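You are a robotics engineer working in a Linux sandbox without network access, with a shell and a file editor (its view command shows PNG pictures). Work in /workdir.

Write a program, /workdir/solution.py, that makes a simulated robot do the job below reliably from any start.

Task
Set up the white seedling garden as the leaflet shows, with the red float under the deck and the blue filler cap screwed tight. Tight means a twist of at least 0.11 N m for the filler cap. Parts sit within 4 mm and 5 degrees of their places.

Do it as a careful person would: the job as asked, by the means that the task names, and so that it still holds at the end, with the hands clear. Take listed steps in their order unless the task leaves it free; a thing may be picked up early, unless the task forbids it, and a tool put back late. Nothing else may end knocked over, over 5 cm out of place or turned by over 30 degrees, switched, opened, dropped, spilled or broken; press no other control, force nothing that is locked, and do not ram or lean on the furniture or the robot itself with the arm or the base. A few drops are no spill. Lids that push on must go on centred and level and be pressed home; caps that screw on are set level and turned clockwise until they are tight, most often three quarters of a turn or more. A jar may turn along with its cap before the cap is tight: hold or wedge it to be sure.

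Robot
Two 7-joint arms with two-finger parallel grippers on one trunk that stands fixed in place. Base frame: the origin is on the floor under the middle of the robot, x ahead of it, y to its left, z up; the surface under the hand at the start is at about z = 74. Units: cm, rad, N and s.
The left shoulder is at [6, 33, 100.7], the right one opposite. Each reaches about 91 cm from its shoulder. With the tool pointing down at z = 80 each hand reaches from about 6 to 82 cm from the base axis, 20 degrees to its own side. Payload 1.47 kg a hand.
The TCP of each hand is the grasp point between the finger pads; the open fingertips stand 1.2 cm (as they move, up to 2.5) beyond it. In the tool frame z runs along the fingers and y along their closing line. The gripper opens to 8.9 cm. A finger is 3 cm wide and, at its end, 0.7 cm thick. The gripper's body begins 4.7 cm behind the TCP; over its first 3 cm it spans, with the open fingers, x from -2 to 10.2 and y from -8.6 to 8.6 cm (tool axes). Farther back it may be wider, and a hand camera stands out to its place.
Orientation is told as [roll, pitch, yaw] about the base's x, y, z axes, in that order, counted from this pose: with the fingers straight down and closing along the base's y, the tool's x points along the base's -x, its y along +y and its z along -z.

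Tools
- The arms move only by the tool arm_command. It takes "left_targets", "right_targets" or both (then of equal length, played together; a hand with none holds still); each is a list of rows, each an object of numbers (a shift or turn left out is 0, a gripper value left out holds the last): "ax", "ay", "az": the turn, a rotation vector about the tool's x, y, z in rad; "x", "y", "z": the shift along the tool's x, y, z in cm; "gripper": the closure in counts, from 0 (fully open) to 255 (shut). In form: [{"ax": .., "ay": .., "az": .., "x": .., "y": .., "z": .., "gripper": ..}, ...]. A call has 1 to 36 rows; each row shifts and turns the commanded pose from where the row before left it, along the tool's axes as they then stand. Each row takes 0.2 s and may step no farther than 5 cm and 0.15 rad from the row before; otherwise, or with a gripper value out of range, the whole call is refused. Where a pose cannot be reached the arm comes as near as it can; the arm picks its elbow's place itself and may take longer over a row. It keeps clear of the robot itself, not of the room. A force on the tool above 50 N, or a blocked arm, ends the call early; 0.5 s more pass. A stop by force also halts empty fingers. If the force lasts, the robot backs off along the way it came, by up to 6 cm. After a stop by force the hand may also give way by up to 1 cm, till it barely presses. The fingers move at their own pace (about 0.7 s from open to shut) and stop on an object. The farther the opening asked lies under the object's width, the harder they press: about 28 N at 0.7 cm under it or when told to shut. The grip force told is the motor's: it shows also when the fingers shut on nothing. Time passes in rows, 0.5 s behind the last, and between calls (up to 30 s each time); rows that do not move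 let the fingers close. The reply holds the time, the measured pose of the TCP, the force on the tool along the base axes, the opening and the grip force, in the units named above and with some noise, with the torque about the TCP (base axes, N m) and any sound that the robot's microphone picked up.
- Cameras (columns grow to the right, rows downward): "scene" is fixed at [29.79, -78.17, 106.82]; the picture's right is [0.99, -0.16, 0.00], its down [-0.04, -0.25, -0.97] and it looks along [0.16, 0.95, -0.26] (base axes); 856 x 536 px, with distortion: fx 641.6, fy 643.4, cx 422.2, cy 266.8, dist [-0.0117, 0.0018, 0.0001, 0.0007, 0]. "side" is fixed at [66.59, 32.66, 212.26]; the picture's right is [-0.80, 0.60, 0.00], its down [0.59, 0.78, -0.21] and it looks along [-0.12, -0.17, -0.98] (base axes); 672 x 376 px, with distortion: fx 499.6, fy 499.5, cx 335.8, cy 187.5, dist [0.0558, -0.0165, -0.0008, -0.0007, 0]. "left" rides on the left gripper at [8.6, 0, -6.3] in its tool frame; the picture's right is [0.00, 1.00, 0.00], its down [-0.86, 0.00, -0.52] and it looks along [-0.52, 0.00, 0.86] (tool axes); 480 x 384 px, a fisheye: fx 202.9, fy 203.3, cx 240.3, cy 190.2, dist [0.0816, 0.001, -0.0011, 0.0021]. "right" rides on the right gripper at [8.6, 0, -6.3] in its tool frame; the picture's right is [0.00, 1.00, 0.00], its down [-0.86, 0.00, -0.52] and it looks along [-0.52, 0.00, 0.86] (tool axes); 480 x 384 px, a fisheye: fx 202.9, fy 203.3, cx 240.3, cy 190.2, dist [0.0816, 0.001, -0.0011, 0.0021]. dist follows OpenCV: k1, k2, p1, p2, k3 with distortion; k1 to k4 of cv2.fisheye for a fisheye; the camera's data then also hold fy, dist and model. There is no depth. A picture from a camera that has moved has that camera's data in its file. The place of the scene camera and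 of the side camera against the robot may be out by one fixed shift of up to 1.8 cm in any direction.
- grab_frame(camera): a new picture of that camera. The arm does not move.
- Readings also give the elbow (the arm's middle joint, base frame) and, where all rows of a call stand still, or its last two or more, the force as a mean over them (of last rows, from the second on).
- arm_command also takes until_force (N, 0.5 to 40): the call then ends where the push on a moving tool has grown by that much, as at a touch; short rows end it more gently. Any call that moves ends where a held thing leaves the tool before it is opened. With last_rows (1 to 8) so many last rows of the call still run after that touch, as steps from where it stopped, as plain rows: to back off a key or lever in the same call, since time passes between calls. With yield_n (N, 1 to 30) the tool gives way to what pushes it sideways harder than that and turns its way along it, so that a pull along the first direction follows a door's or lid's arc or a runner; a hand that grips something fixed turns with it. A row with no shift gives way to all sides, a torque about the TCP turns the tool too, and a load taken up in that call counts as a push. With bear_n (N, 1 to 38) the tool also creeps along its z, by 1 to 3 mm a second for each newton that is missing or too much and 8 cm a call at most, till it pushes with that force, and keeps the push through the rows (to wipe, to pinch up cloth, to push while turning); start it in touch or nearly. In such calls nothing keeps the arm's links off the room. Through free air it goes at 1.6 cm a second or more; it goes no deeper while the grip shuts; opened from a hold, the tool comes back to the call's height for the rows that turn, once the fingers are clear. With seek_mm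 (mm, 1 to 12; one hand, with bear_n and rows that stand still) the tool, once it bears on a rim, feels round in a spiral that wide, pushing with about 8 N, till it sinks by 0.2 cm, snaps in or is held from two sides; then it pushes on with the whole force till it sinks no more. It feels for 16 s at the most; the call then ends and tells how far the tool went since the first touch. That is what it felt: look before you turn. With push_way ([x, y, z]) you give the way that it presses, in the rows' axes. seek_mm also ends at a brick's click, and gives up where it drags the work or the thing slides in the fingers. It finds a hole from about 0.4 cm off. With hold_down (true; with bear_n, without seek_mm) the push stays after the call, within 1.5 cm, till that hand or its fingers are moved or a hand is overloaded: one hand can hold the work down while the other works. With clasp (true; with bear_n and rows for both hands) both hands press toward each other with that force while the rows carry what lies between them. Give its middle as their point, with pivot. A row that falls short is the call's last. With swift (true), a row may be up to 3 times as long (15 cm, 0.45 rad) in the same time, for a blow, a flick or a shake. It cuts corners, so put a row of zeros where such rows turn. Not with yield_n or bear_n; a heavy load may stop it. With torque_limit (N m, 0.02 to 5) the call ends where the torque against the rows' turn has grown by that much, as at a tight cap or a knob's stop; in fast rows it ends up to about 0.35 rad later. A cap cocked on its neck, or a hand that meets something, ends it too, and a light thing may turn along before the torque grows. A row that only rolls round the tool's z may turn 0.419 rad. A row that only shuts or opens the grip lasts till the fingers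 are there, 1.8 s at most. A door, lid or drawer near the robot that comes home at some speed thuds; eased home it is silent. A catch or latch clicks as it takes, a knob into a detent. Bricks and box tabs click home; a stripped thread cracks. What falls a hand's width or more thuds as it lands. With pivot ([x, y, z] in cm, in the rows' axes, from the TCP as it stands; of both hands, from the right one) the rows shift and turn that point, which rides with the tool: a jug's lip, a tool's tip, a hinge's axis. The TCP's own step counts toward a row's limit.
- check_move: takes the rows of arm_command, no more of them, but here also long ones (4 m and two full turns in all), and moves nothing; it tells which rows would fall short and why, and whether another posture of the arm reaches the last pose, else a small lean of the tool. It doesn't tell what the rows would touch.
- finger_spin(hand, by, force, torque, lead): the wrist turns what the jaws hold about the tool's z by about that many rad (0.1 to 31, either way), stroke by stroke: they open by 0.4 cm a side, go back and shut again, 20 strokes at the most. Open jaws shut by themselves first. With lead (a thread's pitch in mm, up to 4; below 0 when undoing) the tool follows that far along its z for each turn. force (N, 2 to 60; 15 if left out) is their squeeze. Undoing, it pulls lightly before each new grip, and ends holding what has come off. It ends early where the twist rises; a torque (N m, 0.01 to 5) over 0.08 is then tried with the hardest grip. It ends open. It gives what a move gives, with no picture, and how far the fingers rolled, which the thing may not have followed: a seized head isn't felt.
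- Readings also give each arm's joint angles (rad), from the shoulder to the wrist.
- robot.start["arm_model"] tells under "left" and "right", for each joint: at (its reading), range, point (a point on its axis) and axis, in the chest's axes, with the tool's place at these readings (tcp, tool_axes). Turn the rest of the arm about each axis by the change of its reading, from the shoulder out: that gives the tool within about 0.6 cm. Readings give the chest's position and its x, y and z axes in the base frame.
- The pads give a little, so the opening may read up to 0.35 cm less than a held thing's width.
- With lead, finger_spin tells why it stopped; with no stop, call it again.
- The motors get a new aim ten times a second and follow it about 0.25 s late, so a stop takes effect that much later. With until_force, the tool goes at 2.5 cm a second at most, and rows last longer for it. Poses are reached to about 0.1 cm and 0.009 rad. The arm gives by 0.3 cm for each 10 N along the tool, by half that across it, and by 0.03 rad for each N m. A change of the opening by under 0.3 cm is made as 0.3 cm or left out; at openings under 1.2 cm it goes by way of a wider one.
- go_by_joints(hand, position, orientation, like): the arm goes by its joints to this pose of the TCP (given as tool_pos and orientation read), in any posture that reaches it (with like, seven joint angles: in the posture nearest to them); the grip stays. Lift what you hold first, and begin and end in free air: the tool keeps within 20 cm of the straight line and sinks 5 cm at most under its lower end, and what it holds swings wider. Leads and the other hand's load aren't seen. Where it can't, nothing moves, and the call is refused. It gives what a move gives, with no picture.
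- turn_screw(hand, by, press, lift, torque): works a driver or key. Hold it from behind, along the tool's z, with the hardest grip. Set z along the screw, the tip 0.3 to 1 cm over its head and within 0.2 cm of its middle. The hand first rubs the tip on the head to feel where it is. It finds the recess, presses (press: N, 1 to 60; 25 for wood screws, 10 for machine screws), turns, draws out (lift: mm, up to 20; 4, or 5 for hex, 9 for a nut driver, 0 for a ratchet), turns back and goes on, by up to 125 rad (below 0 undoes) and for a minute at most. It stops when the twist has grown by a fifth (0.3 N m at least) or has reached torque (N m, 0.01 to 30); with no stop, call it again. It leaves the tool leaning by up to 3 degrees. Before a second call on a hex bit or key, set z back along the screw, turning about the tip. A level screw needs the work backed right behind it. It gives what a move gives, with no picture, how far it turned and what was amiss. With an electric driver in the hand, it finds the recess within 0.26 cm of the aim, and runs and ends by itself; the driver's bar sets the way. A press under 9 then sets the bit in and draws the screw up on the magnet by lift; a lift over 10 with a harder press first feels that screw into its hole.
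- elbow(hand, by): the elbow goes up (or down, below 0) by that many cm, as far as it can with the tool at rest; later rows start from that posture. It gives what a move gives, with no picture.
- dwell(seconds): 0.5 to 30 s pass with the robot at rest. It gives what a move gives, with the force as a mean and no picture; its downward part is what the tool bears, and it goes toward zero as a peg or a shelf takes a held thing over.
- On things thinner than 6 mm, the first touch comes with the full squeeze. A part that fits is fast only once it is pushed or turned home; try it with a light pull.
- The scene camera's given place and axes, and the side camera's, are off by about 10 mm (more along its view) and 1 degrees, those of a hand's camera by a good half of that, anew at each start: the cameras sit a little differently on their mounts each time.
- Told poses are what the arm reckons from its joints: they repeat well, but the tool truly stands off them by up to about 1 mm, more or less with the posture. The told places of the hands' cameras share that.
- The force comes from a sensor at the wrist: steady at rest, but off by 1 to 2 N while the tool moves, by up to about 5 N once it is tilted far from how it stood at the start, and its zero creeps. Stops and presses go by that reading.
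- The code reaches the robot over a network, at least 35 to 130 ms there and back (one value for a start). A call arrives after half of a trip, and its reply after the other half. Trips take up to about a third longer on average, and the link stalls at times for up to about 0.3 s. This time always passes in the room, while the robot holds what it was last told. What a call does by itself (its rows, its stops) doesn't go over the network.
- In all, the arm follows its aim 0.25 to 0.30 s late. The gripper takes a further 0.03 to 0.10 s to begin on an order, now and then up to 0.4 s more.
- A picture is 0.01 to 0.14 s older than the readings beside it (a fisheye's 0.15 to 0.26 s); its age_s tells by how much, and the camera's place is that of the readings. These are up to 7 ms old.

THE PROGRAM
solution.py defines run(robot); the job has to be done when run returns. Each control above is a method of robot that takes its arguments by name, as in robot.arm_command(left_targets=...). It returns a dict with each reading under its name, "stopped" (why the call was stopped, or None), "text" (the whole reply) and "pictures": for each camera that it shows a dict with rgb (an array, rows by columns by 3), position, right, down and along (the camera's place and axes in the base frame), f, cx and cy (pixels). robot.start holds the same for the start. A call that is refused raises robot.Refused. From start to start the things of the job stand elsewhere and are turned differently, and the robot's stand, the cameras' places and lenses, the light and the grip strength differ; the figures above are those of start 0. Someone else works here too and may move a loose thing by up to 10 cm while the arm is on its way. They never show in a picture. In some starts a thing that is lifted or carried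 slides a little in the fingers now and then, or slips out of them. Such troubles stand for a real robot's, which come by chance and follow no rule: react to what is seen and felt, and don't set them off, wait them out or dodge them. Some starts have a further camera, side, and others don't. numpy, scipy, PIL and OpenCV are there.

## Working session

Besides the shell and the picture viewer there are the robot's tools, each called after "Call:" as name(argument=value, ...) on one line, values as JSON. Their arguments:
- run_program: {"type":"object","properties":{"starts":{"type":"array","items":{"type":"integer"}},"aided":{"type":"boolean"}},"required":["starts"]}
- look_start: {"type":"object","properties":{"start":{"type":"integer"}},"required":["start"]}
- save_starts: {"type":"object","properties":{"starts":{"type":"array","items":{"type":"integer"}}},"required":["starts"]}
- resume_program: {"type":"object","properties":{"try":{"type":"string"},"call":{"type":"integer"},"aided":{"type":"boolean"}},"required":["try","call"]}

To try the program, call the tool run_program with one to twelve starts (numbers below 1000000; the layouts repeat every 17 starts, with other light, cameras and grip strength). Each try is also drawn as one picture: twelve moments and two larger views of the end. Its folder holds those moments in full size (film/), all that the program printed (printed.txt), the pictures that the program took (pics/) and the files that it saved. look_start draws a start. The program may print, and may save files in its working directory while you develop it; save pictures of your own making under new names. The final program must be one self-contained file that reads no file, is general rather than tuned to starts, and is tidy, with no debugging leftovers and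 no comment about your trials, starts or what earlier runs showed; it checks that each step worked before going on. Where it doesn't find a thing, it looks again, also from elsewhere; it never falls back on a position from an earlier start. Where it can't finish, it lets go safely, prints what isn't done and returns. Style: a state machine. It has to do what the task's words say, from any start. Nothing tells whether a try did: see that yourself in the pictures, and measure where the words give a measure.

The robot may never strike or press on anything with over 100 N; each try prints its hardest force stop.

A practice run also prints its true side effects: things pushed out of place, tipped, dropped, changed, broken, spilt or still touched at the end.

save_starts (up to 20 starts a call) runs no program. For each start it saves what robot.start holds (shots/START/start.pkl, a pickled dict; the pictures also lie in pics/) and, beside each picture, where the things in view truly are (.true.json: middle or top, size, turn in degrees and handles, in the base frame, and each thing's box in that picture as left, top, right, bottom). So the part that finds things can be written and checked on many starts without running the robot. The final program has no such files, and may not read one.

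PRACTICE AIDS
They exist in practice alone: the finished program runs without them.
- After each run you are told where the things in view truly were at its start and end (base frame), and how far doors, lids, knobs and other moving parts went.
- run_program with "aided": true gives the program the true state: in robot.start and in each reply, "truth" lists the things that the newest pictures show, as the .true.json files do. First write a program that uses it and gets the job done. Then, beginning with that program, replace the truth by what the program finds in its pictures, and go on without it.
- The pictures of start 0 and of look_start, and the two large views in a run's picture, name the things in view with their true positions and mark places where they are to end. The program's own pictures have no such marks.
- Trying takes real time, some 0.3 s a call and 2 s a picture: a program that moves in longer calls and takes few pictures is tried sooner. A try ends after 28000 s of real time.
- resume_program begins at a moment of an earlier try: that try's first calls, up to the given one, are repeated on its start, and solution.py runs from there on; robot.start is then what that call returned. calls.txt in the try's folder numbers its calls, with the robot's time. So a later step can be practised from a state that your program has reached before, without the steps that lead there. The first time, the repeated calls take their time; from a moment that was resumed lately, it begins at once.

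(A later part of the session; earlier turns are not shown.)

```bash
cd /workdir && cat src/e_arm.py src/f_sight.py
```

```text
# ---------------------------------------------------------------- the arms' geometry

FULL_OPENING, WRIST = 8.9, 24.7
ARM_MARGIN, HAND_MARGIN = 1.5, 0.1
ELBOW_OFFSETS = (0.0, -6.0, 6.0, -12.0, 12.0, -19.0, 19.0)


def fingertip(opening):
    """How far the fingertips stand beyond the TCP."""
    return np.sqrt(5.5 ** 2 - (opening / 2 - 0.9) ** 2) - 3.0


def finger_beads(opening):
    """Spheres (x, y, z, radius) for the fingers and their knuckles, in the tool frame."""
    tip, y = fingertip(opening), opening / 2
    rows = [(x, y + 0.35, tip - z, 0.4) for x in (-1.1, -0.4, 0.4, 1.1) for z in (0.35, 1.1)]
    rows += [(x, y + 0.7, tip - z, 0.75) for x in (-0.75, 0.75) for z in (2.2, 3.3, 4.4)]
    rows += [(0, y + 1.7, tip - 5.6, 1.5), (0, 4.0 + 0.72 * y, tip - 7.2, 1.6)]
    return np.vstack([rows, np.multiply(rows, (1, -1, 1, 1))])


PALM_BEADS = np.array(
    [(0, y, -7.1, 2.7) for y in (-2.9, 0, 2.9)] + [(0, y, -10.8, 3.2) for y in (-2.3, 2.3)]
    + [(0, y, -15, 3.9) for y in (-1.5, 1.5)]
    + [(-3.8, 0, -9.7, 2.7), (9.3, 0, -8.1, 2.4), (6.8, 0, -10, 1.1), (4.8, 0, -11.3, 1.1)])


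class Arm:
    """The kinematics and bulk of one arm, for many postures at once."""

    def __init__(self, start, side):
        model = start["arm_model"][side]
        chest = pose(start["chest position"], np.transpose(start["chest axes"]))
        self.sign = 1 if side == "left" else -1
        self.zero, self.limits = np.array(model["at"]), np.array(model["range"])
        self.points = carry(chest, model["point"])
        self.axes = unit(np.array(model["axis"]) @ chest[:3, :3].T)
        self.tip = chest @ pose(model["tcp"], turn(turn_of(np.transpose(model["tool_axes"]))))
        self.twists = np.zeros((7, 4, 4))
        self.twists[:, :3, :3] = np.cross(np.eye(3), self.axes[:, None])
        self.twists[:, :3, 3] = np.cross(self.points, self.axes)
        self.shoulder = shoulder = self.points[0]
        elbow, wrist = self.points[3], self.points[4]
        _, back, down, out, rear, across, _ = self.axes * self.sign
        self.bulk = [
            (0, shoulder - 6.5 * back, 5.5), (1, shoulder - 10 * down - 6.5 * back, 5.5),
            (1, shoulder - 19 * down, 5.0), (2, elbow - 3 * out, 5.0),
            (2, elbow - 3 * out + 7 * down, 5.0), (3, elbow + 7.5 * out, 6.3),
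            (3, wrist + 27 * rear + 7.5 * out, 5.8), (3, wrist + 27 * rear, 4.5),
            (3, wrist + 17 * rear, 4.3), (4, wrist + 7 * rear + 6 * across, 4.0),
            (4, wrist + 5.5 * across, 4.5), (4, wrist - 1.5 * across, 4.5),
            (6, carry(self.tip, (0, 0, -26)), 4.3), (6, carry(self.tip, (0, 0, -19)), 4.3)]

    def links(self, joints):
        """How each link has moved from the model's posture."""
        angles = (joints - self.zero)[..., None, None]
        links = np.eye(4) + np.sin(angles) * self.twists
        links += (1 - np.cos(angles)) * (self.twists @ self.twists)
        for k in range(1, 7):
            links[:, k] = links[:, k - 1] @ links[:, k]
        return links

    def tools(self, joints):
        return self.links(joints)[:, 6] @ self.tip

    def spheres(self, joints, hand):
        """The centres and radii of the arm's spheres, followed by those of the hand."""
        links = self.links(joints)
        centres = [links[:, k, :3, :3] @ centre + links[:, k, :3, 3] for k, centre, _ in self.bulk]
        held = carry(links[:, 6] @ self.tip, hand[:, :3])
        radii = np.r_[[radius + ARM_MARGIN for _, _, radius in self.bulk], hand[:, 3] + HAND_MARGIN]
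        return np.concatenate([np.stack(centres, axis=1), held], axis=1), radii

    def seeds(self, goals):
        """Elbow-up postures that point toward the goals."""
        away = goals[:, :3, 3] - WRIST * goals[:, :3, 2] - self.shoulder
        bearing = np.arctan2(away[:, 1], away[:, 0])
        reach = np.clip((norm(away) - 35) / 35, 0, 1)
        joints = np.tile([0.0, -0.4, 0.0, 2.2, 0.0, 1.3, 0.1], (len(goals), 1))
        joints[:, 0] = -self.sign * bearing
        return joints + reach[:, None] * np.array([0, 1.4, 0, -1.5, 0, -0.2, 0])

    def solve(self, goals, joints, offsets=None):
        """Postures that reach the goals from the given ones, and which of them do.

        With offsets, the elbow is drawn that far sideways out of the arm's upright plane.
        """
        joints = np.array(joints, float)
        sideways = unit(np.cross(UP, goals[:, :3, 3] - WRIST * goals[:, :3, 2] - self.shoulder))
        for count in range(10 if offsets is None else 22):
            links = self.links(joints)
            tools = links[:, 6] @ self.tip
            axes = np.einsum("nkij,kj->nki", links[..., :3, :3], self.axes)
            points = np.einsum("nkij,kj->nki", links[..., :3, :3], self.points) + links[..., :3, 3]
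            sine = np.cross(tools[:, :3, :3], goals[:, :3, :3], axis=1).sum(axis=2) / 2
            cosine = (np.sum(tools[:, :3, :3] * goals[:, :3, :3], axis=(1, 2)) - 1) / 2
            error = np.zeros((len(goals), 7))
            slope = np.zeros((len(goals), 7, 7))
            error[:, :3] = (goals - tools)[:, :3, 3] / 30
            error[:, 3:6] = unit(sine) * np.arctan2(norm(sine), cosine)[:, None]
            slope[..., :3] = np.cross(axes, tools[:, None, :3, 3] - points) / 30
            slope[..., 3:6] = axes
            if offsets is not None and count < 15:
                swing = np.cross(axes[:, :3], points[:, 3:4] - points[:, :3])
                slope[:, :3, 6] = np.einsum("nki,ni->nk", swing, sideways) / 120
                error[:, 6] = (offsets - np.sum((points[:, 3] - self.shoulder) * sideways, 1)) / 120
            damping = (2e-4 + 0.03 * norm(error[:, :6]))[:, None, None] * np.eye(7)
            step = np.linalg.solve(slope @ slope.swapaxes(1, 2) + damping, slope @ error[..., None])
            joints += step[..., 0] / np.maximum(1, np.abs(step[:, :6]).max(axis=1) / 0.5)
        if offsets is not None:
            joints[:, 6] = wrap(joints[:, 6])
        return joints, (norm(error[:, :6]) < 2e-3) & (self.slack(joints) > 0.12)

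    def slack(self, joints):
        """How far the postures are from a joint's limit, a straight elbow or a locked shoulder.

        Near that lock, a small move of the tool swings the elbow far out.
        """
        room = np.minimum(joints - self.limits[:, 0], self.limits[:, 1] - joints).min(axis=1)
        lock = np.hypot(joints[:, 1], np.cos(joints[:, 2]))
        return np.min([room, joints[:, 3] - 0.58, lock - 0.3], axis=0)


# ---------------------------------------------------------------- seeing

CELL = 0.5
GRID = np.stack(np.meshgrid(np.arange(15, 105, CELL), np.arange(-75, 75, CELL), indexing="ij"), -1)
TABLE_TOP = np.dstack([GRID, np.full(GRID.shape[:2], TABLE)])
DRAWS = np.random.default_rng(0).uniform(-2, 2, (1500, 12))


class Match(namedtuple("Match", "frame hits count crosswise correction spread")):
    """A fitted pose, at which so many hits were found of a count of points that should show.

    crosswise is the share of hits among the points that a shift along the pivot's x would move.
    """

    @property
    def share(self):
        return self.hits / (self.count + 3)

    @property
    def weight(self):
        """What speaks for the pose, less what speaks against it."""
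        return self.hits - 0.4 * self.count


def tint(colours):
    red, green, blue = np.moveaxis(np.log(np.maximum(colours, 0) + 6), -1, 0)
    return np.stack([red - green, green - blue, 0.1 * (red + green + blue)], axis=-1)


class View:
    """A picture from a hand's fisheye camera."""

    def __init__(self, hand, picture):
        self.hand, self.tool = hand, hand.frame
        axes = np.transpose([picture["right"], picture["down"], picture["along"]])
        self.told = pose(picture["position"], turn(turn_of(axes)))
        self.focus = np.array([picture["f"], picture["fy"]])
        self.centre = np.array([picture["cx"], picture["cy"]])
        self.lens = np.r_[picture["dist"][::-1], 1.0]
        self.colours = cv2.GaussianBlur(picture["rgb"].astype(np.float32), (0, 0), 0.6)
        self.free = np.zeros(self.colours.shape[:2], np.uint8)
        cv2.circle(self.free, self.centre.astype(int), 228, 1, -1)
        self.free[:6] = self.free[325:] = 0
        fingers = finger_beads(hand.opening)
        centres = carry(hand.frame, fingers[:, :3])
        sizes = self.focus[0] * (fingers[:, 3] + hand.doubt) / norm(centres - self.camera[:3, 3])
        for pixel, size in zip(self.project(centres), sizes):
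            cv2.circle(self.free, pixel.astype(int), int(1.15 * size), 0, -1)

    @property
    def camera(self):
        return self.told @ self.hand.correction

    def carried(self):
        """The same picture as if it had been taken from where the hand is now."""
        view = copy(self)
        view.told = self.hand.frame @ inverse(self.tool) @ self.told
        return view

    def project(self, points, camera=None):
        camera = self.camera if camera is None else camera
        local = (points - camera[:3, 3]) @ camera[:3, :3]
        angle = np.arctan2(norm(local[..., :2]), local[..., 2])
        bent = angle * np.polyval(self.lens, angle ** 2)
        return self.centre + self.focus * unit(local[..., :2]) * bent[..., None]

    def sample(self, pixels):
        return cv2.remap(self.colours, pixels.astype(np.float32), None, cv2.INTER_CUBIC)

    def shows(self, points, scenery):
        """Which points are in the picture and hidden neither by the hand nor by the scenery."""
        pixels = np.clip(self.project(points), 0, np.subtract(self.free.shape[::-1], 1)).astype(int)
        shown = self.free[pixels[..., 1], pixels[..., 0]] > 0
        if scenery and shown.any():
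            shown[shown] = ~scenery.hide(self.camera[:3, 3], points[shown])
        return shown

    def tints(self, points, scenery=None):
        """The tints seen at a table of points, and which of the points show."""
        return tint(self.sample(self.project(points))) - self.hand.wood, self.shows(points, scenery)

    def plan(self, grid, z, scenery=None):
        return self.tints(np.dstack([grid, np.full(grid.shape[:2], z)]), scenery)

    def wood(self):
        """At which points of the table its wood shows."""
        tints, shown = self.tints(TABLE_TOP)
        return shown & (norm(tints[..., :2]) < 0.17) & (tints[..., 2] > -0.2)

    def edge_profiles(self, points, tangents, outward, looks, reach):
        """Scan across expected edges, in half pixels: their normals, where edges are, how sure."""
        pixels = self.project(points)
        along = unit(self.project(points + 0.01 * tangents) - pixels)
        normals = along[:, ::-1] * (1, -1)
        leaving = np.sum(normals * (self.project(points + 0.01 * outward) - pixels), axis=1)
        normals *= np.where(leaving < 0, -1, 1)[:, None]
        steps = np.arange(-2 * reach - 4, 2 * reach + 5) / 2
        lines = pixels[:, None] + steps[:, None] * normals[:, None]
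        profile = sum(self.sample(lines + k * along[:, None]) for k in (-1, 0, 1)) / 3
        contrast = norm(profile[:, 2:] - profile[:, :-2])
        before, peak, after = contrast[:, 2:-4], contrast[:, 3:-3], contrast[:, 4:-2]
        tints = tint(profile) - self.hand.wood
        unlike = norm(tints - looks[:, None, :3])
        step = looks[:, 3:4] * (unlike[:, 8:] - unlike[:, :-8])
        step += looks[:, 4:] * norm(tints[:, 8:] - tints[:, :-8])
        sure = np.clip(step / 0.08 - 0.3, 0, 1) * np.clip(peak / 4 - 0.3, 0, 1)
        sure *= ((peak >= before) & (peak > after)) * (0.6 + 0.4 * np.tanh(peak / 15))
        places = steps[4:-4] + 0.25 * (before - after) / np.minimum(before - 2 * peak + after, -1e-6)
        return normals, places, sure


def edge_look(colour):
    """An edge's inner colour, how much a step to that colour counts and how much any step does."""
    if colour is None:
        return 0, 0, 0, 0, 0.7
    return *COLOURS[colour], 1, 2.0 * (colour == "clear")


def opaque(solids):
    return Bodies([solid for solid in solids if solid.colour != "clear"] + [block(1, 1, 0, 1)])


def visible_edges(thing, view, scenery, alone):
    """Points, tangents, outward ways and looks of the edges that a view should show."""
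    rows = []
    for part in [thing] if alone else [thing] + thing.riders:
        frame = part.frame
        eye = carry(inverse(frame), view.camera[:3, 3])
        for edges in part.kind.edges:
            points, tangents, outward = edges.seen_from(eye)
            row = np.c_[carry(frame, points), tangents @ frame[:3, :3].T, outward @ frame[:3, :3].T,
                        np.tile(edge_look(edges.colour), (len(points), 1))]
            if part.kind.places == ROUND and not edges.is_painted:
                beyond = 2 * (points + 0.3 * unit(outward)) - eye
                row = row[~opaque(part.kind.solids).hide(eye, beyond)]
            rows.append(row)
    rows = np.vstack(rows)
    return np.hsplit(rows[view.shows(rows[:, :3], scenery)], (3, 6, 9))


def scan(thing, views, others, pivot, spread, widest, alone):
    """Edge profiles in all views, with how each point would shift for each unknown.

    Edges close to the camera get a blur above one, as they magnify the shape's own errors.
    """
    scenery = opaque(others + thing.solids())
    found = []
    for view in views:
        points, *rest = visible_edges(thing, view, scenery, alone)
        if len(points) < 8:
            continue
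        normals, places, sure = view.edge_profiles(points, *rest, widest)
        pixels, slopes = view.project(points), []
        for column in spread.T * 0.01:
            moved = carry(pivot @ nudge(column[:6]) @ inverse(pivot), points)
            shifted = view.project(moved, view.camera @ nudge(column[6:]))
            slopes.append(np.sum((shifted - pixels) * normals, axis=1) / 0.01)
        blur = np.maximum(1, 13 / norm(points - view.camera[:3, 3]))
        found.append((np.transpose(slopes), places, sure, blur[:, None]))
    return [np.vstack(column) for column in zip(*found)]


def vote(slopes, sure):
    """The values of the unknowns, out of many drawn, that bring most points near an edge."""
    some = slice(None, None, 1 + len(slopes) // 400)
    slopes, best = slopes[some], np.zeros(slopes.shape[1])
    for scale, width in ((1.0, 3.0), (0.25, 1.5)):
        heat = ndimage.grey_dilation(sure[some], structure=-0.3 * (np.arange(-6, 7)[None] / width) ** 2)
        heat = np.pad(np.maximum(heat, 0), ((0, 0), (1, 1)))
        draws = np.vstack([best, best + scale * DRAWS[:, :len(best)]])
        index = np.clip(np.rint(2 * draws @ slopes.T) + heat.shape[1] // 2, 0, heat.shape[1] - 1)
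        scores = heat[np.arange(len(slopes)), index.astype(int)].mean(axis=1)
        best = draws[np.argmax(scores - 0.004 * np.sum(draws ** 2, axis=1))]
    return best


def credit(thing, views, others):
    """How far the views bear a thing out by its kind's tell, from 0 to 1."""
    tell, passed = thing.kind.tell, [True] * 2
    for view in views:
        sights = unit(carry(inverse(thing.frame), view.camera[:3, 3]) - tell.points)
        tints, shown = view.tints(carry(thing.frame, tell.points)[None], opaque(others))
        passed.extend(tell.test(tints[0, shown[0] & (np.sum(sights * tell.normals, axis=1) > 0.35)]))
    return np.interp(np.mean(passed), (tell.low, tell.high), (0, 1))


def fit(thing, views, others, spread, pivot=None, alone=False):
    """Fit the edges of a thing, and of its riders, to the views. Nothing is changed.

    spread tells how far the thing may be off: six amounts for shifts and turns in the pivot
    frame, or a matrix whose columns also hold six for the camera's mount. others are solids
    that may hide it.
    """
    if np.ndim(spread) == 1:
        spread = np.eye(12, 6)[:, np.flatnonzero(spread)] * np.extract(spread, spread)
    pivot = thing.frame if pivot is None else pivot
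    frame, hand = thing.frame, views[0].hand
    correction, total = hand.correction, np.zeros(spread.shape[1])
    match = Match(frame, 0.0, 0, 0.0, correction, spread)
    for round_ in range(3):
        scanned = scan(thing, views, others, pivot, spread, 4 if round_ else 24, alone)
        if not scanned:
            break
        slopes, places, sure, blur = scanned
        change = np.zeros_like(total) if round_ else vote(slopes, sure)
        slopes, places = slopes / blur, places / blur
        for width in (2.0, 1.5, 1.0, 0.8):
            misses = places - (slopes @ change)[:, None]
            nearest = np.argmax(sure * np.exp(-0.5 * (misses / (1.5 * width)) ** 2), axis=1)[:, None]
            miss, trust = (np.take_along_axis(a, nearest, 1)[:, 0] for a in (misses, sure))
            weights = trust / (1 + (miss / width) ** 2) ** 2
            firmness = slopes.T @ (slopes * weights[:, None]) + np.eye(len(total))
            change += np.linalg.solve(firmness, slopes.T @ (weights * miss) - total - change)
        total += change
        shift = spread @ total
        thing.frame = pivot @ nudge(shift[:6]) @ inverse(pivot) @ frame
        hand.correction = correction @ nudge(shift[6:])
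        hits = np.minimum(trust / 0.5, 1) * np.exp(-0.5 * miss ** 2)
        across = unit(slopes[:, :2])[:, 0] ** 2
        match = Match(thing.frame, hits.sum(), len(hits), (hits @ across + 2) / (across.sum() + 4),
                      hand.correction, spread @ np.linalg.cholesky(np.linalg.inv(firmness)))
    if thing.kind.tell:
        match = match._replace(hits=match.hits * credit(thing, views, others))
    thing.frame, hand.correction = frame, correction
    return match


def likeness(views, grid, z, colour, scenery):
    """How much each point of a level grid looks like the colour, over all views that show it."""
    total, count = 0.0, 0.3
    for view in views:
        tints, shown = view.plan(grid, z, scenery)
        like = 1 - norm(tints - COLOURS[colour]) / norm(np.array(COLOURS[colour]))
        total, count = total + shown * np.clip(like, 0, 0.7) / 0.7, count + shown
    return (total / count).astype(np.float32)


def spot(thing, views, others, rest, area, yaws=None):
    """Frames at which the colours in the views suggest the thing, resting in the given way."""
    (x0, x1), (y0, y1) = area
    rows, columns = (np.flatnonzero((axis >= low) & (axis <= high)) for axis, low, high
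                     in ((GRID[:, 0, 0], x0, x1), (GRID[0, :, 1], y0, y1)))
    grid, scenery = GRID[np.ix_(rows, columns)], Bodies(others) if others else None
    marks = placed(rest, [solid for solid in thing.solids(thing.frame) if solid.colour])
    plans = [likeness(views, grid, mark.frame[2, 3], mark.colour, scenery) for mark in marks]
    size = int(max(norm(mark.frame[:2, 3]) + norm(mark.half) for mark in marks) / CELL) + 6
    window = np.stack(np.mgrid[-size:size + 1, -size:size + 1], axis=-1) * CELL
    if yaws is None:
        places = thing.kind.places if rest[2, 2] ** 2 > 0.9 else 1
        yaws = np.arange(0, 2 * np.pi / places, 0.3 if size < 16 or places == ROUND else 0.1)
    scores = np.zeros((len(yaws),) + grid.shape[:2], np.float32)
    for score, yaw in zip(scores, yaws):
        for mark, plan in zip(placed(upright(0, 0, 0, yaw), marks), plans):
            gap = Bodies([mark]).distance(np.dstack([window, np.full(window.shape[:2], mark.frame[2, 3])]))
            inside, band = gap < 0.2, (gap > 0.5) & (gap < 2.0)
            kernel = (inside / inside.sum() - band / band.sum()) / len(marks)
            score += cv2.filter2D(plan, -1, kernel, borderType=cv2.BORDER_REFLECT)
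    near = (np.count_nonzero(yaws < yaws[0] + 1.2), 7, 7)
    peaks = np.argwhere((scores == ndimage.maximum_filter(scores, near, mode="wrap")) & (scores > 0.08))
    peaks = peaks[np.argsort(-scores[tuple(peaks.T)])][:200]
    return [(upright(*grid[i, j], 0, yaws[k]) @ rest, scores[k, i, j]) for k, i, j in peaks]


class Hull:
    """The space about a point that all views show in a kind's colour."""

    def __init__(self, kind, views, others, centre):
        marks = [solid for solid in kind.solids if solid.colour]
        cube = np.array(list(product(np.linspace(-0.85, 0.85, 5), repeat=3)))
        self.points = np.vstack([
            carry(mark.frame, (cube * mark.half)[norm(cube[:, :2] * mark.half[:2]) < mark.radius][::2])
            for mark in marks if mark.colour == marks[0].colour])
        self.size, self.vivid = norm(self.points.std(axis=0)), norm(COLOURS[marks[0].colour][:2]) > 0.6
        self.cell = (norm(np.ptp(self.points, axis=0)) + 8) / 40
        self.corner = np.r_[centre[:2] - 20 * self.cell, TABLE]
        grid, scenery = self.corner[:2] + self.cell * np.stack(np.mgrid[:41, :41], axis=-1), opaque(others)
        self.values = np.dstack([likeness(views, grid, z, marks[0].colour, scenery) ** 2
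                                 for z in TABLE + np.arange(0, 16, self.cell)])

    def fill(self, frames):
        """How well things at the frames lie within it."""
        cells = (carry(frames, self.points) - self.corner) / self.cell
        return ndimage.map_coordinates(self.values, np.moveaxis(cells, -1, 0), order=1).mean(axis=-1)

    def admits(self, thing):
        """Whether a thing lies within it and, unless its colour is dull, accounts for most of it."""
        fill = self.fill(thing.frame)
        points = self.corner + self.cell * np.argwhere(self.values >= 0.7 * fill)
        surplus = np.mean(Bodies(thing.solids()).distance(points) > 1.2)
        return fill > 0.12 and (surplus < 0.38 or not self.vivid)

    def guesses(self, count):
        """Frames, turned in any way, that fill it best: the ends of many climbs by random steps."""
        core = ndimage.gaussian_filter(self.values, self.size / 2 / self.cell)
        best = pose(self.corner + self.cell * np.array(np.unravel_index(core.argmax(), core.shape)))
        chance, middle = np.random.default_rng(0), pose(self.points.mean(axis=0))
        for shift, swing in ((0.3, 3), (0.3, 0.4), (0.2, 0.3), (0.1, 0.15), (0.05, 0.07), (0.02, 0.03)):
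            draws = chance.normal(size=(40 * 80, 6)) * (np.arange(40 * 80) % 80 > 0)[:, None]
            steps = np.tile(np.eye(4), (len(draws), 1, 1))
            steps[:, :3, :3] = Rotation.from_rotvec(swing * draws[:, 3:]).as_matrix()
            steps[:, :3, 3] = shift * self.size * draws[:, :3]
            frames = best[..., None, :, :] @ steps.reshape(40, 80, 4, 4)
            best = frames[np.arange(40), self.fill(frames @ inverse(middle)).argmax(axis=1)]
        best = best @ inverse(middle)
        return best[np.argsort(-self.fill(best))[:count]]
```

```bash
cd /workdir && cat src/g_hand.py
```

```text
# ---------------------------------------------------------------- moving a hand

CAMERA_SPOT, CAMERA_LEAN = np.array([8.65, 0.0, -6.3]), 0.544
CAMERA_SIGHT = turn((0, -CAMERA_LEAN, 0)) @ UP
GRIP_COUNTS = ((0.0, 0.6, 1.2, 2.6, 4.68, 6.81, 8.89), (255, 240, 220, 180, 120, 60, 0))
MOST_ROWS, GIVE, LOOKING_OPENING = 36, 0.06, 8.0
SLANT_CHOICES, SLANT_COSTS = np.array([0, -0.25, 0.2, -0.5]), (0, 0.2, 0.4, 3)
JOINT_REACH = np.array([1, 1, 1, 1, 0.5, 0.5, 0.2])
# Things of no known kind stand no higher than this.
CLUTTER = TABLE + 7.2


def rows_between(start, goal, step=4.0):
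    """The rows of arm_command that lead straight from one pose to another."""
    spin = turn_of(inverse(start) @ goal)
    shift = start[:3, :3].T @ (goal - start)[:3, 3]
    count = min(int(max(norm(shift) / step, norm(spin) / 0.13)) + 1, MOST_ROWS)
    values = [np.r_[turn(-spin * k / count) @ shift, spin] / count for k in range(count)]
    return [dict(zip(("x", "y", "z", "ax", "ay", "az"), row.tolist())) for row in values]


class Hand:
    """One arm with its gripper and camera."""

    def __init__(self, room, side):
        self.room, self.side, self.riders = room, side, []
        self.arm = Arm(room.readings, side)
        self.home, self.aim, self.trail = self.joints, self.frame, [self.joints]
        self.correction, self.doubt, self.wood = np.eye(4), 0.8, np.zeros(3)

    def reading(self, name):
        return np.array(self.room.readings[f"{self.side}_{name}"], float)

    @property
    def other(self):
        return self.room.hands[self.side == "left"]

    @property
    def frame(self):
        rotation = Rotation.from_euler("xyz", self.reading("orientation")).as_matrix()
        return pose(self.reading("tool_pos"), rotation @ TOOL_DOWN)

    @property
    def joints(self):
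        return self.reading("joint angles")

    @property
    def opening(self):
        return float(self.reading("gripper_width"))

    @property
    def grips(self):
        """Whether the fingers press on something."""
        return self.opening > 0.15 and self.reading("grip_force") > 5

    def beads(self, opening=None):
        return np.vstack([PALM_BEADS, finger_beads(self.opening if opening is None else opening)])

    def solids(self, joints):
        centres, radii = self.arm.spheres(joints[None], self.beads()[::2])
        return [peg(r, z - r, z + r, x, y) for (x, y, z), r in zip(centres[0], radii)]

    # Planning

    def gaps(self, joints, obstacles, spheres):
        """How far each sphere of the arm and hand keeps from the obstacles, in each posture."""
        centres, radii = self.arm.spheres(joints, spheres)
        gaps = obstacles.distance(centres) - radii
        own = len(self.arm.bulk)
        trunk = Bodies([peg(9, 0, self.arm.shoulder[2] + 6, *self.arm.shoulder[:2])])
        gaps[:, own:] = np.minimum(gaps[:, own:], trunk.distance(centres[:, own:]) - radii[own:])
        return gaps

    def postures(self, strokes, obstacles, spheres):
        """For each stroke, a row of tool poses, the cost and first posture of its best way."""
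        strokes, ways = np.asarray(strokes), len(ELBOW_OFFSETS)
        goals, offsets = np.repeat(strokes, ways, axis=0), np.tile(ELBOW_OFFSETS, len(strokes))
        near = norm(strokes[..., :3, 3] - WRIST * strokes[..., :3, 2] - self.arm.shoulder) < 72.5
        lowest = strokes[:, np.argmin(strokes[0, :, 2, 3])]
        clear = obstacles.distance(carry(lowest, spheres[:, :3])) > spheres[:, 3]
        alive = np.flatnonzero(np.repeat(near.all(axis=1) & clear.all(axis=1), ways))
        costs, first = 0.02 * np.abs(offsets), self.arm.seeds(goals[:, 0])
        joints, own = first[alive], len(self.arm.bulk)
        for k in range(goals.shape[1]):
            if not len(alive):
                break
            joints, good = self.arm.solve(goals[alive, k], joints, None if k else offsets[alive])
            if not k:
                first[alive] = joints
                costs[alive] += 0.04 * np.abs(joints - self.joints).sum(axis=1)
            gaps = self.gaps(joints, obstacles, spheres)
            cramped = np.maximum(1 - gaps[:, :own].min(axis=1) / 4, 0) ** 2
            cramped += np.maximum(1 - gaps[:, own:].min(axis=1) / 1.0, 0) ** 2
            cramped += np.maximum(1 - self.arm.slack(joints) / 0.5, 0) ** 2
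            cramped += np.maximum(1 - np.abs(joints[:, 5]) / 0.4, 0) ** 2
            costs[alive] += 3 * cramped / goals.shape[1]
            good &= gaps.min(axis=1) > 0
            alive, joints = alive[good], joints[good]
        costs[np.setdiff1d(np.arange(len(costs)), alive)] = np.inf
        best = np.argmin(costs.reshape(-1, ways), axis=1) + ways * np.arange(len(strokes))
        return costs[best], first[best]

    def swing_room(self, centre, sense, spheres, obstacles):
        """How far the tool can turn about the upright line through a point, up to half a turn."""
        joints, about = self.joints[None], pose(centre)
        for angle in sense * np.arange(1, 22) * 0.15:
            goal = about @ upright(0, 0, 0, angle) @ inverse(about) @ self.frame
            joints, good = self.arm.solve(goal[None], joints)
            if not good[0] or self.gaps(joints, obstacles, spheres).min() < 0:
                break
        return angle - sense * 0.15

    def lifted(self, joints):
        """Postures with the tool raised: a little aside, or drawn in where the arm is stretched."""
        tool = self.arm.tools(joints[None])[0]
        inward = (self.arm.shoulder - tool[:3, 3]) * (1, 1, 0)
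        inward = unit(inward) * np.clip((norm(inward) - 55) / 40, 0, 0.4)
        shifts = [(0, y, 4) for y in (0, -3, 3)] + [height * (UP + inward) for height in (8, 13, 19, 26)]
        goals = np.array([pose(shift) @ tool for shift in shifts])
        joints, good = self.arm.solve(goals, np.tile(joints, (len(goals), 1)))
        return list(joints[good])

    def detours(self, start, goal):
        """High postures between two others, with the elbow in all its places, and the way back."""
        middle = self.arm.tools((start + goal)[None] / 2)[0]
        points = [(*middle[:2, 3], middle[2, 3] + 8), (42, 20 * self.arm.sign, TABLE + 40)]
        tools = np.repeat([pose(point, middle[:3, :3]) for point in points], len(ELBOW_OFFSETS), 0)
        joints, _ = self.arm.solve(tools, self.arm.seeds(tools), np.tile(ELBOW_OFFSETS, 2))
        joints[:, 6] = (start[6] + goal[6]) / 2
        return [*joints[self.arm.slack(joints) > 0.12], *self.trail[-5:-1] * (not self.riders)]

    def leg(self, start, goal):
        """Postures from one to another; with a load they keep it level and on a straight line."""
        ends = self.arm.tools(np.array([start, goal]))
        count = int(norm((ends[1] - ends[0])[:3, 3]) / 12 + np.abs(goal - start)[:6].max()) + 1
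        shares = np.linspace(0, 1, 1 + (count if self.riders else 1))[:, None]
        joints = start + shares * (goal - start)
        if len(joints) > 2:
            tools, wanted = self.arm.tools(joints), ends[0] + shares[..., None] * (ends[1] - ends[0])
            for tool, between in zip(tools, wanted):
                upward = tool[:3, :3] @ unit(between[2, :3])
                tool[:] = pose(between[:3, 3], turn(np.cross(upward, UP)) @ tool[:3, :3])
            solved, good = self.arm.solve(tools[1:-1], joints[1:-1])
            joints[1:-1][good] = solved[good]
        return joints

    def sweep(self, postures):
        """The postures that the arm passes; None if the tool would stray or sag on the way."""
        passed = []
        for start, goal in zip(postures, postures[1:]):
            shares = np.linspace(0, 1, 4 + int(np.abs(goal - start) @ JOINT_REACH / 0.04))[:, None]
            passed.append(start + shares * (goal - start))
            path = self.arm.tools(passed[-1])[:, :3, 3]
            if (norm(path - path[0] - shares * (path[-1] - path[0])).max() > 15
                    or path[:, 2].min() < min(path[0, 2], path[-1, 2]) - 3.5):
                return None
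        return np.vstack(passed)

    def route(self, goal):
        """The postures to stop at on the way to a goal posture."""
        start, spheres = self.joints, self.beads()
        for load in self.riders:
            spheres = np.vstack([spheres, beads(load.solids(self.frame))])
        near, wide = self.room.obstacles(self), self.room.obstacles(self, floor=CLUTTER)
        ends = self.gaps(np.array([start, goal]), near, spheres)
        wanted = np.r_[np.zeros(len(self.arm.bulk)), np.full(len(spheres), 1.2)]
        sides = [[start] + self.lifted(start), [goal] + self.lifted(goal), self.detours(start, goal)]
        nodes = np.vstack(sides)
        side = np.repeat([0, 1, 2], [len(postures) for postures in sides])
        spans = np.abs(nodes[:, None] - nodes) @ JOINT_REACH
        places = self.arm.tools(nodes)[:, :3, 3]
        lengths, last, legs = spans + 0.3, len(sides[0]), {}

        def passable(a, b):
            legs[a, b] = self.leg(nodes[a], nodes[b])
            joints = self.sweep(legs[a, b])
            short = norm((places[a] - places[b])[:2]) < 4 and spans[a, b] < 0.3
            local = short or side[a] == side[b] < 2
            allowed = np.min([wanted] + [ends[k] - 0.3 for k in {side[a], side[b]} - {2}
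                                         if local or {a, b} & {0, last}], axis=0)
            obstacles = near if local else wide
            return joints is not None and (self.gaps(joints, obstacles, spheres) > allowed).all()

        while True:
            _, before = dijkstra(lengths, indices=last, return_predecessors=True)
            stops = [0]
            while stops[-1] not in (last, -9999):
                stops.append(before[stops[-1]])
            if stops[-1] != last:
                raise Unreachable(f"the {self.side} arm has no clear way")
            for a, b in zip(stops, stops[1:]):
                if (a, b) not in legs and not passable(a, b):
                    lengths[a, b] = lengths[b, a] = np.inf
                    break
            else:
                return np.vstack([legs[pair][1:] for pair in zip(stops, stops[1:])])

    # Acting

    def go(self, joints):
        """Go straight to a posture; a way that the robot won't take at once is taken in halves."""
        tool = self.arm.tools(joints[None])[0]
        angles = Rotation.from_matrix(tool[:3, :3] @ TOOL_DOWN).as_euler("xyz")
        try:
            stopped = self.room.call("go_by_joints", hand=self.side, position=tool[:3, 3].tolist(),
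                                     orientation=angles.tolist(), like=joints.tolist())
        except self.room.robot.Refused:
            if np.abs(joints - self.joints).max() < 0.4:
                raise
            self.go((self.joints + joints) / 2)
            return self.go(joints)
        self.aim = tool
        self.trail.append(joints)
        if stopped or self.riders and not self.grips:
            raise Setback(f"the {self.side} arm was stopped, or lost its load, on its way")

    def travel(self, goal):
        """Go to a posture through free air."""
        for joints in self.route(goal):
            self.go(joints)

    def command(self, rows, **options):
        """Play rows; tells why they were cut short, if they were."""
        stopped = self.room.call("arm_command", **{self.side + "_targets": rows}, **options)
        if stopped or "bear_n" in options:
            self.aim = self.frame
        return stopped

    def shift(self, goal, step=4.0, **options):
        """Move the tool straight to a pose."""
        miss = inverse(self.frame) @ self.aim
        start = self.aim if norm(miss[:3, 3]) + 20 * norm(turn_of(miss)) < 0.25 else self.frame
        self.aim = goal
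        return self.command(rows_between(start, goal, step), **options)

    def swing(self, centre, angle, step, **options):
        """Turn the tool about the upright line through a point."""
        count = min(int(abs(angle) / step) + 1, MOST_ROWS)
        row = dict(zip(("ax", "ay", "az"), (self.frame[2, :3] * angle / count).tolist()))
        pivot = carry(inverse(self.frame), centre).tolist()
        self.aim = upright(*centre, angle) @ pose(-centre) @ self.aim
        return self.command([row] * count, pivot=pivot, **options)

    def bearing(self, force):
        """The options that make the tool push straight down with a force."""
        return {"bear_n": force, "push_way": (-self.frame[2, :3]).tolist()}

    def twist(self, centre):
        """The mean torque on the tool about the upright line through a point."""
        self.room.call("dwell", seconds=0.5)
        lever = (self.frame[:3, 3] - centre) / 100
        return (self.reading("torque") + np.cross(lever, self.reading("wrist_force")))[2]

    def press(self, force, **options):
        self.command([{"z": 0.0}] * 8, **self.bearing(force), **options)

    def ease(self):
        """Take the strain of a push off the arm, so that it won't sink when the fingers open."""
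        self.command(rows_between(self.frame, raised(self.frame, GIVE * self.reading("wrist_force")[2])))
        self.aim = self.frame

    def set_opening(self, opening):
        self.command([{"gripper": int(round(np.interp(opening, *GRIP_COUNTS)))}])

    def picture(self):
        self.room.call("dwell", seconds=0.5)
        return View(self, self.room.robot.grab_frame(camera=self.side)["pictures"][self.side])

    def look_at(self, point, distance, bearing, slant):
        """Take a picture of a point, looking along about this bearing and this far off upright."""
        tools = []
        for heading, lean in product(bearing + np.array([0, -0.3, 0.3]), slant + SLANT_CHOICES):
            rotation = turn(heading * UP) @ turn((0, CAMERA_LEAN - lean, 0)) @ TOOL_DOWN
            tools.append([pose(point - rotation @ (CAMERA_SPOT + distance * CAMERA_SIGHT), rotation)])
        obstacles = self.room.obstacles(self, floor=CLUTTER)
        costs, joints = self.postures(tools, obstacles, self.beads(FULL_OPENING) + (0, 0, 0, 1.5))
        scenery = opaque(self.room.scenery())
        costs += [4 * scenery.hide(carry(tool, CAMERA_SPOT), point)[0] for tool, in tools]
        costs += np.tile(SLANT_COSTS, 3)
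        if np.isinf(costs.min()):
            raise Unreachable(f"the {self.side} camera can't be brought into place")
        self.travel(joints[np.argmin(costs)])
        if self.opening < LOOKING_OPENING - 0.3:
            self.set_opening(LOOKING_OPENING)
        return self.picture()

    def look_round(self, point, distance, bearings, slant=0.55):
        """Pictures of a point from each of the bearings that the hand can take."""
        views = []
        for bearing in bearings:
            with suppress(Unreachable):
                views.append(self.look_at(np.array(point), distance, bearing, slant))
        return views

    def rest(self):
        """Go out of the other hand's way."""
        y = min(32, self.room.wall - 22) if self.side == "left" else -46
        if norm(self.frame[:3, 3] - (30, y, 114)) > 2:
            tools = [[upright(30, y, 114, yaw) @ pose(rotation=TOOL_DOWN)] for yaw in range(6)]
            costs, joints = self.postures(tools, self.room.obstacles(self), self.beads())
            self.travel(joints[np.argmin(costs)])
        self.home = self.joints
```

```bash
cd /workdir && cat src/h_room.py
```

```text
# ---------------------------------------------------------------- the room as it is known

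WALL_BEHIND_EDGE = 3.0
STANDING = pose((0, 0, TABLE))
FOUND, FAINT = 0.4, 0.3
# How far a part may be off in the fingers: if it has kept its place, if it is long, if it has slid.
HELD = np.array([0.06, 0.04, 0.06, 0.003, 0.006, 0.003])
HELD_LONG = np.array([0.08, 0.06, 0.15, 0.015, 0.03, 0.006])
SLID = np.array([0.5, 0.0, 0.5, 0.0, 0.11, 0.0])
# The heights at which a fallen part may lie propped, and how a long one may be tipped there.
PROPS, TIPS = (1.5, 4.5, 7.5), list(product((-0.3, 0, 0.3), (-0.15, 0, 0.15)))
# Room kept free for tall things until they have been found.
UNSURVEYED = [block(200, 300, 0, TABLE + 20, x=125), block(200, 300, 0, TABLE + 28, x=168)]


def standing(doubt):
    """The spread of a thing that stands where it is thought to, give or take the doubt."""
    return np.array([doubt, doubt, 0, 0, 0, 0.06 * doubt])


def loose(kind, doubt):
    """The spread, in its own axes, of a thing that may be off in every way."""
    extent = beads(kind.solids)[:, :3].var(axis=0)
    swings = doubt / np.maximum(np.sqrt(extent.sum() - extent), 2) / 2
    return np.r_[doubt, doubt, doubt, swings * (1, 1, kind.places < ROUND)]


def with_mount(shift, share=1.0):
    """The spread of a standing thing's place together with that of a camera's mount."""
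    return np.diag([shift, shift, 0, 0, 0, 0.06 * shift] + [0.4 * share] * 3
                   + [0.01 * share] * 3)[:, [0, 1, 5, 6, 7, 8, 9, 10, 11]]


def likest_turn(kind, yaw):
    """The nearest turn about its z after which a thing of the kind looks the same."""
    return yaw - wrap(yaw, 2 * np.pi / kind.places) * (kind.places < ROUND)


def is_at(thing, frame, within=0.6):
    """Whether the thing has the given place, or one that looks the same."""
    alike = likest_turn(thing.kind, yaw_of(inverse(frame) @ thing.frame))
    moved = carry(frame @ upright(0, 0, 0, alike) @ inverse(thing.frame), thing.outline)
    return norm(moved - thing.outline).max() < within


def fit_from(frames, thing, views, others, spread, pivot=None):
    """The best match of a thing that is fitted from each of the frames. Nothing is changed."""
    believed, matches = thing.frame, []
    for thing.frame in frames:
        about = pose(thing.middle, thing.frame[:3, :3]) if pivot is None else pivot
        matches.append(fit(thing, views, others, spread, about))
    thing.frame = believed
    return max(matches, key=lambda match: match.weight)


class Room:
    """The robot, its latest readings and the things that it has found or misses."""

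    def __init__(self, robot):
        self.robot, self.readings = robot, robot.start
        self.left, self.right = self.hands = [Hand(self, side) for side in HANDS]
        self.things, self.placed, self.missing, self.unknown = [], {}, {}, UNSURVEYED
        self.tank = self.top = self.strangers = self.bare = None
        views = [View(hand, robot.start["pictures"][hand.side]) for hand in self.hands]
        for view in views:
            tints, shown = view.plan(GRID[50:130:2, 50:240:2], TABLE)
            wooden = shown & (norm(tints[..., :2] - (0.27, 0.38)) < 0.2)
            view.hand.wood = np.median(tints[wooden], axis=0)
        self.first_views = views
        self.find_table(views[:1])

    def call(self, control, **arguments):
        """Use one of the robot's controls; tells why it was stopped, if it was."""
        self.readings = getattr(self.robot, control)(**arguments)
        return self.readings["stopped"]

    def seat_of(self, step):
        return self.placed[step.base].frame @ step.seat if step.base else step.seat

    def scenery(self, but=()):
        """The solids of all known things but the given ones."""
        return [solid for thing in self.things if thing not in but
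                for solid in placed(thing.frame, thing.kind.solids)]

    def obstacles(self, hand, but=(), later=False, floor=TABLE):
        """All that a hand and its load must keep clear of, now or once the other is at rest."""
        room = [block(400, 400, 0, TABLE), block(200, 300, 0, floor, x=115),
                block(400, 100, 0, 300, y=self.wall + 50), *self.unknown]
        for thing, haunts in self.missing.items():
            more = 10 * bool(thing.riders)
            room += [solid._replace(half=solid.half + (more, more, 0), radius=solid.radius + more)
                     for frame in haunts for solid in placed(frame, thing.solids(thing.frame))]
        other = hand.other.solids(hand.other.home if later else hand.other.joints)
        return Bodies(room + other + self.scenery([*but, *hand.riders]))

    def is_free(self, thing, margin):
        """Whether the thing's core keeps so far from all other things.

        A part that has gone astray isn't taken for something that has been there all along.
        """
        if self.missing.get(thing):
            cells = (thing.outline[:, :2] - GRID[0, 0]) / CELL
            if np.mean(ndimage.map_coordinates(self.strangers, cells.T, order=0)) > 0.3:
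                return False
        others = Bodies(self.scenery(thing.group()) + [block(1, 1, 0, 1)])
        return others.distance(beads(thing.solids())[:, :3]).min() > margin

    def find_table(self, views):
        """Find the table top's extent, where the wood's colour ends; the wall is at its left."""
        evidence = sum(view.wood() - 0.4 * view.shows(TABLE_TOP, None) for view in views)
        left = 200 + np.argmax(np.cumsum(evidence[60:120, 200:].sum(axis=0)))
        depth = np.cumsum(evidence[:, left - 40:left - 4].sum(axis=1))
        front, back = np.argmin(depth[:80]), np.argmax(depth)
        self.top = np.array([GRID[[front, back], 0, 0], GRID[0, [0, left], 1]])

    def map_strangers(self, views):
        """Note where things not of the job lie, and how far each point is from them and the edge."""
        parts = Bodies(self.scenery([thing for thing in self.things if thing.root().kind is STAND]))
        wooden = sum(view.wood() - 0.35 * view.shows(TABLE_TOP, parts) for view in views) > 0
        inside = np.all((GRID > self.top[:, 0]) & (GRID < self.top[:, 1]), axis=-1)
        self.strangers = inside & ~wooden & (parts.distance(TABLE_TOP) > 3)
        self.bare = ndimage.distance_transform_edt(inside & ~self.strangers, CELL)

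    def free_spots(self, part, radius):
        """A few points of the table that have this much room for the part, the handiest first."""
        points = TABLE_TOP[::4, ::4]
        known = Bodies(self.scenery([part])).distance(points + UP)
        spare = np.minimum(self.bare[::4, ::4] - 2, known) - radius
        merit = np.minimum(spare, 7) - 0.1 * norm(points[..., :2] - (45, 0))
        peaks = (merit == ndimage.maximum_filter(merit, 5)) & (spare > 1)
        return points[peaks][np.argsort(-merit[peaks])][:5]

    @property
    def wall(self):
        return self.top[1, 1] + WALL_BEHIND_EDGE

    def floors(self):
        """The heights and areas of the places that a part may lie on: the table and the tank."""
        floors = [(TABLE, self.top + (2, -2))]
        if self.tank in self.things:
            covered = any(rider.kind is DECK for rider in self.tank.riders)
            reach = np.abs(self.tank.frame[:2, :2]) @ (15, 5.5)
            floors.append((TABLE + (LEDGE + PLATE if covered else FLOOR),
                           self.tank.frame[:2, 3:] + np.outer(reach, (-1, 1))))
        return floors

    def look(self, point, distance, bearings=(-1, 0, 1), slant=0.55, ahead=None):
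        """Pictures of a point from several sides, by the nearest free hand that can take them."""
        views = []
        hands = sorted(self.hands, key=lambda hand: norm(hand.frame[:3, 3] - point))
        for farther, hand in product((0, 12), hands):
            if len(views) < 2 and not hand.riders:
                if not hand.other.riders:
                    hand.other.rest()
                middle = np.arctan2(*(point - hand.arm.shoulder)[1::-1]) if ahead is None else ahead
                views += hand.look_round(point, distance + farther, middle + np.array(bearings), slant)
        return views

    # Measuring what is where it should be

    def refit(self, thing, views, doubt):
        """Measure where a thing is, first with what it stands on; what isn't there is missed.

        A thing that was missed before, and then found where it had been, is given more credit.
        """
        root = thing.root()
        for each, spread in [(root, standing(doubt))] + [(thing, standing(0.1))] * (thing is not root):
            others, pivot = self.scenery(each.group()), upright(*each.middle, yaw_of(each.frame))
            match = fit(each, views, others, spread, pivot, alone=each is not root)
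            if match.share > FOUND:
                each.frame = match.frame
            latest = fit(each, views[-1:], others, standing(0.05), pivot)
            least = np.array([each.kind.least.stayed, each.kind.least.crosswise]) / (1 + each.false_alarms)
            if latest.count > 20 and np.any((latest.share, latest.crosswise) < least):
                self.miss(each)
                raise Setback(f"the {each.name} isn't where it was")

    def is_seated(self, part, views):
        """Whether the views show the part at its seat rather than anywhere near it."""
        others, pivot = self.scenery(part.group()), pose(part.middle, part.frame[:3, :3])
        seated, best = (fit(part, views, others, loose(part.kind, doubt), pivot, alone=True)
                        for doubt in (0.06, 0.5))
        share = max(seated.share, best.share * is_at(part, best.frame))
        return share > max(part.kind.least.seated, best.share - 0.15)

    def orient(self, tank, views):
        """Settle which way round the tank stands, by the float's well on its floor."""
        frames = [tank.frame @ spin for spin in spins(2)]
        shares = [fit(Thing(WELL, frame), views, placed(frame, TANK.solids), standing(0.15)).share
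                  for frame in frames]
        if np.ptp(shares) < 0.25:
            raise Setback("the float's well isn't to be seen in the tank")
        tank.frame = frames[np.argmax(shares)]

    def calibrate(self, hand, deck, views, deck_doubt, mount_doubt=1.0):
        """Find how the hand's camera truly sits, from views of the deck from several sides."""
        views = [view for view in views if view.hand is hand]
        spread = with_mount(deck_doubt, mount_doubt)
        for batch in [[view] for view in views] + [views]:
            if batch is views:
                spread = with_mount(0.1, 0.3)
            match = fit(deck, batch, self.scenery([deck]), spread)
            if match.share > 0.6:
                deck.frame, hand.correction, spread = match.frame, match.correction, match.spread
        if match.share < 0.6:
            raise Setback(f"the {hand.side} camera's pictures of the deck don't agree")
        hand.doubt = 0.2

    # Finding what isn't

    def miss(self, thing, *haunts):
        """Take a thing out of the room, and note the frames at which it may yet be."""
        thing.mount(None)
        self.things = [other for other in self.things if other not in thing.group()]
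        self.missing[thing] = haunts or [thing.frame]

    def take_stock(self, views):
        """Miss the loose parts that the views should show and don't."""
        for thing in self.things:
            if thing.kind.grips and not thing.base:
                match = fit(thing, views, self.scenery([thing]), standing(0.2), pose(thing.middle))
                if match.count > 60 and match.share < FAINT:
                    self.miss(thing)

    def find(self, thing, views, area, rest=STANDING, yaws=None, tries=5):
        """Matches at the places where a thing like this one seems to rest, the likeliest first."""
        others, believed, found = self.scenery(thing.group()), thing.frame, []
        doubt = 0.5 if thing.kind.places == ROUND else 1.0
        turns = thing.kind.places < ROUND or rest[2, 2] ** 2 < 0.9
        spread = np.array([doubt, doubt, 0, 0, 0, 0.08 * turns])
        for thing.frame, score in spot(thing, views, others, rest, area, yaws):
            if tries and self.is_free(thing, -0.05):
                match, tries = fit(thing, views, others, spread, pose(thing.middle)), tries - 1
                if match.share > FOUND and match.hits > 20:
                    found.append((match.share * score ** 0.3, match))
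        thing.frame = believed
        return [match for _, match in sorted(found, key=lambda pair: -pair[0])]

    def add(self, make, views, count=1, area=None, **options):
        """Find so many things of a sort standing on the table; tells those that weren't found."""
        wanted = [make() for _ in range(count)]
        area = self.top + (2, -2) if area is None else area
        for match in self.find(make(), views, area, tries=6 + 2 * count, **options):
            if wanted:
                wanted[0].frame = match.frame
                if self.is_free(wanted[0], 0.2):
                    self.things += wanted.pop(0).group()
        return wanted

    def pin_down(self, thing, views):
        """Measure how a thing lies about where it is thought to be; tells whether it is there."""
        kind, others = thing.kind, self.scenery(thing.group())
        hull = Hull(kind, views, others, thing.middle) if kind.pinches else None
        starts = [thing.frame, *hull.guesses(12)] if hull else [thing.frame]
        free = fit_from(starts, thing, views, others, loose(kind, 0.4))
        centre, rests = carry(inverse(thing.frame), thing.middle), []
        for thing.frame in thing.frame, free.frame:
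            floor = min((floor for floor, _ in self.floors()), key=lambda floor: abs(floor - thing.floor))
            for lean in {0, *kind.leans}:
                step = 0.52 if 0 < lean < INVERTED else 7 if kind.places == ROUND else np.pi
                for yaw in yaw_of(thing.frame) + np.arange(0, 6, step):
                    frame = upright(0, 0, 0, yaw) @ resting(kind, lean, floor)
                    rests.append(pose((*(thing.middle - carry(frame, centre))[:2], 0)) @ frame)
        level = fit_from(rests, thing, views, others, np.array([0.6, 0.6, 0, 0, 0, 0.13]), pose(thing.middle))
        match = free if free.weight > level.weight + 0.08 * level.count else level
        roll = np.arctan2(-match.frame[2, 1], -match.frame[2, 0]) * (match is free)
        thing.frame = match.frame @ upright(0, 0, 0, likest_turn(kind, roll))
        return match.share > kind.least.found + (0 if not hull or hull.admits(thing) else 0.22)

    def guesses(self, thing, views):
        """Frames at which the views suggest a missing thing, the likeliest first.

        It may be where it was last known, rest on a floor, or lie propped on something.
        """
        kind, others, propped = thing.kind, self.scenery(thing.group()), []
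        starts = [[frame, raised(frame, 1.2)] for frame in self.missing[thing]]
        for height in PROPS if kind in (DECK, BAR) else ():
            starts += [[frame @ nudge((0, 0, 0, *tip, 0)) for tip in TIPS] for frame, _
                       in spot(thing, views, others, raised(STANDING, height), self.top)[:3]]
        matches = [fit_from(frames, thing, views, others, loose(kind, 0.6)) for frames in starts]
        for (floor, area), lean in product(self.floors(), {0, *kind.leans}):
            rest = resting(kind, lean, floor)
            matches += self.find(thing, views, area, rest, tries=25)
            propped += spot(thing, views, others, raised(rest, PROPS[0]), area)[:3] if kind.pinches else []
        guesses = [(match.weight, match.frame) for match in matches if match.share > FOUND]
        guesses += [(20 * score, frame) for frame, score in propped if score > 0.3]
        return [frame for _, frame in sorted(guesses, key=lambda pair: -pair[0])]

    def refind(self, thing, views, tried):
        """Look for a missing thing in the views, and make sure of it from close by.

        tried lists the points at which it has been looked for in vain.
        """
        most = len(tried) + 2
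        for thing.frame in self.guesses(thing, views):
            untried = all(norm(thing.middle - point) > 3 for point in tried)
            if len(tried) < most and untried and self.is_free(thing, -0.65):
                tried.append(thing.middle)
                close = self.look(thing.middle, 42 if thing.riders else 22)
                there = self.pin_down(thing, close + views[-3:])
                stayed = any(norm((thing.frame - frame)[:3, 3]) < 2 for frame in self.missing[thing])
                if there and (stayed or self.is_free(thing, -0.3)):
                    del self.missing[thing]
                    thing.false_alarms += stayed
                    self.things += thing.group()
                    return
```

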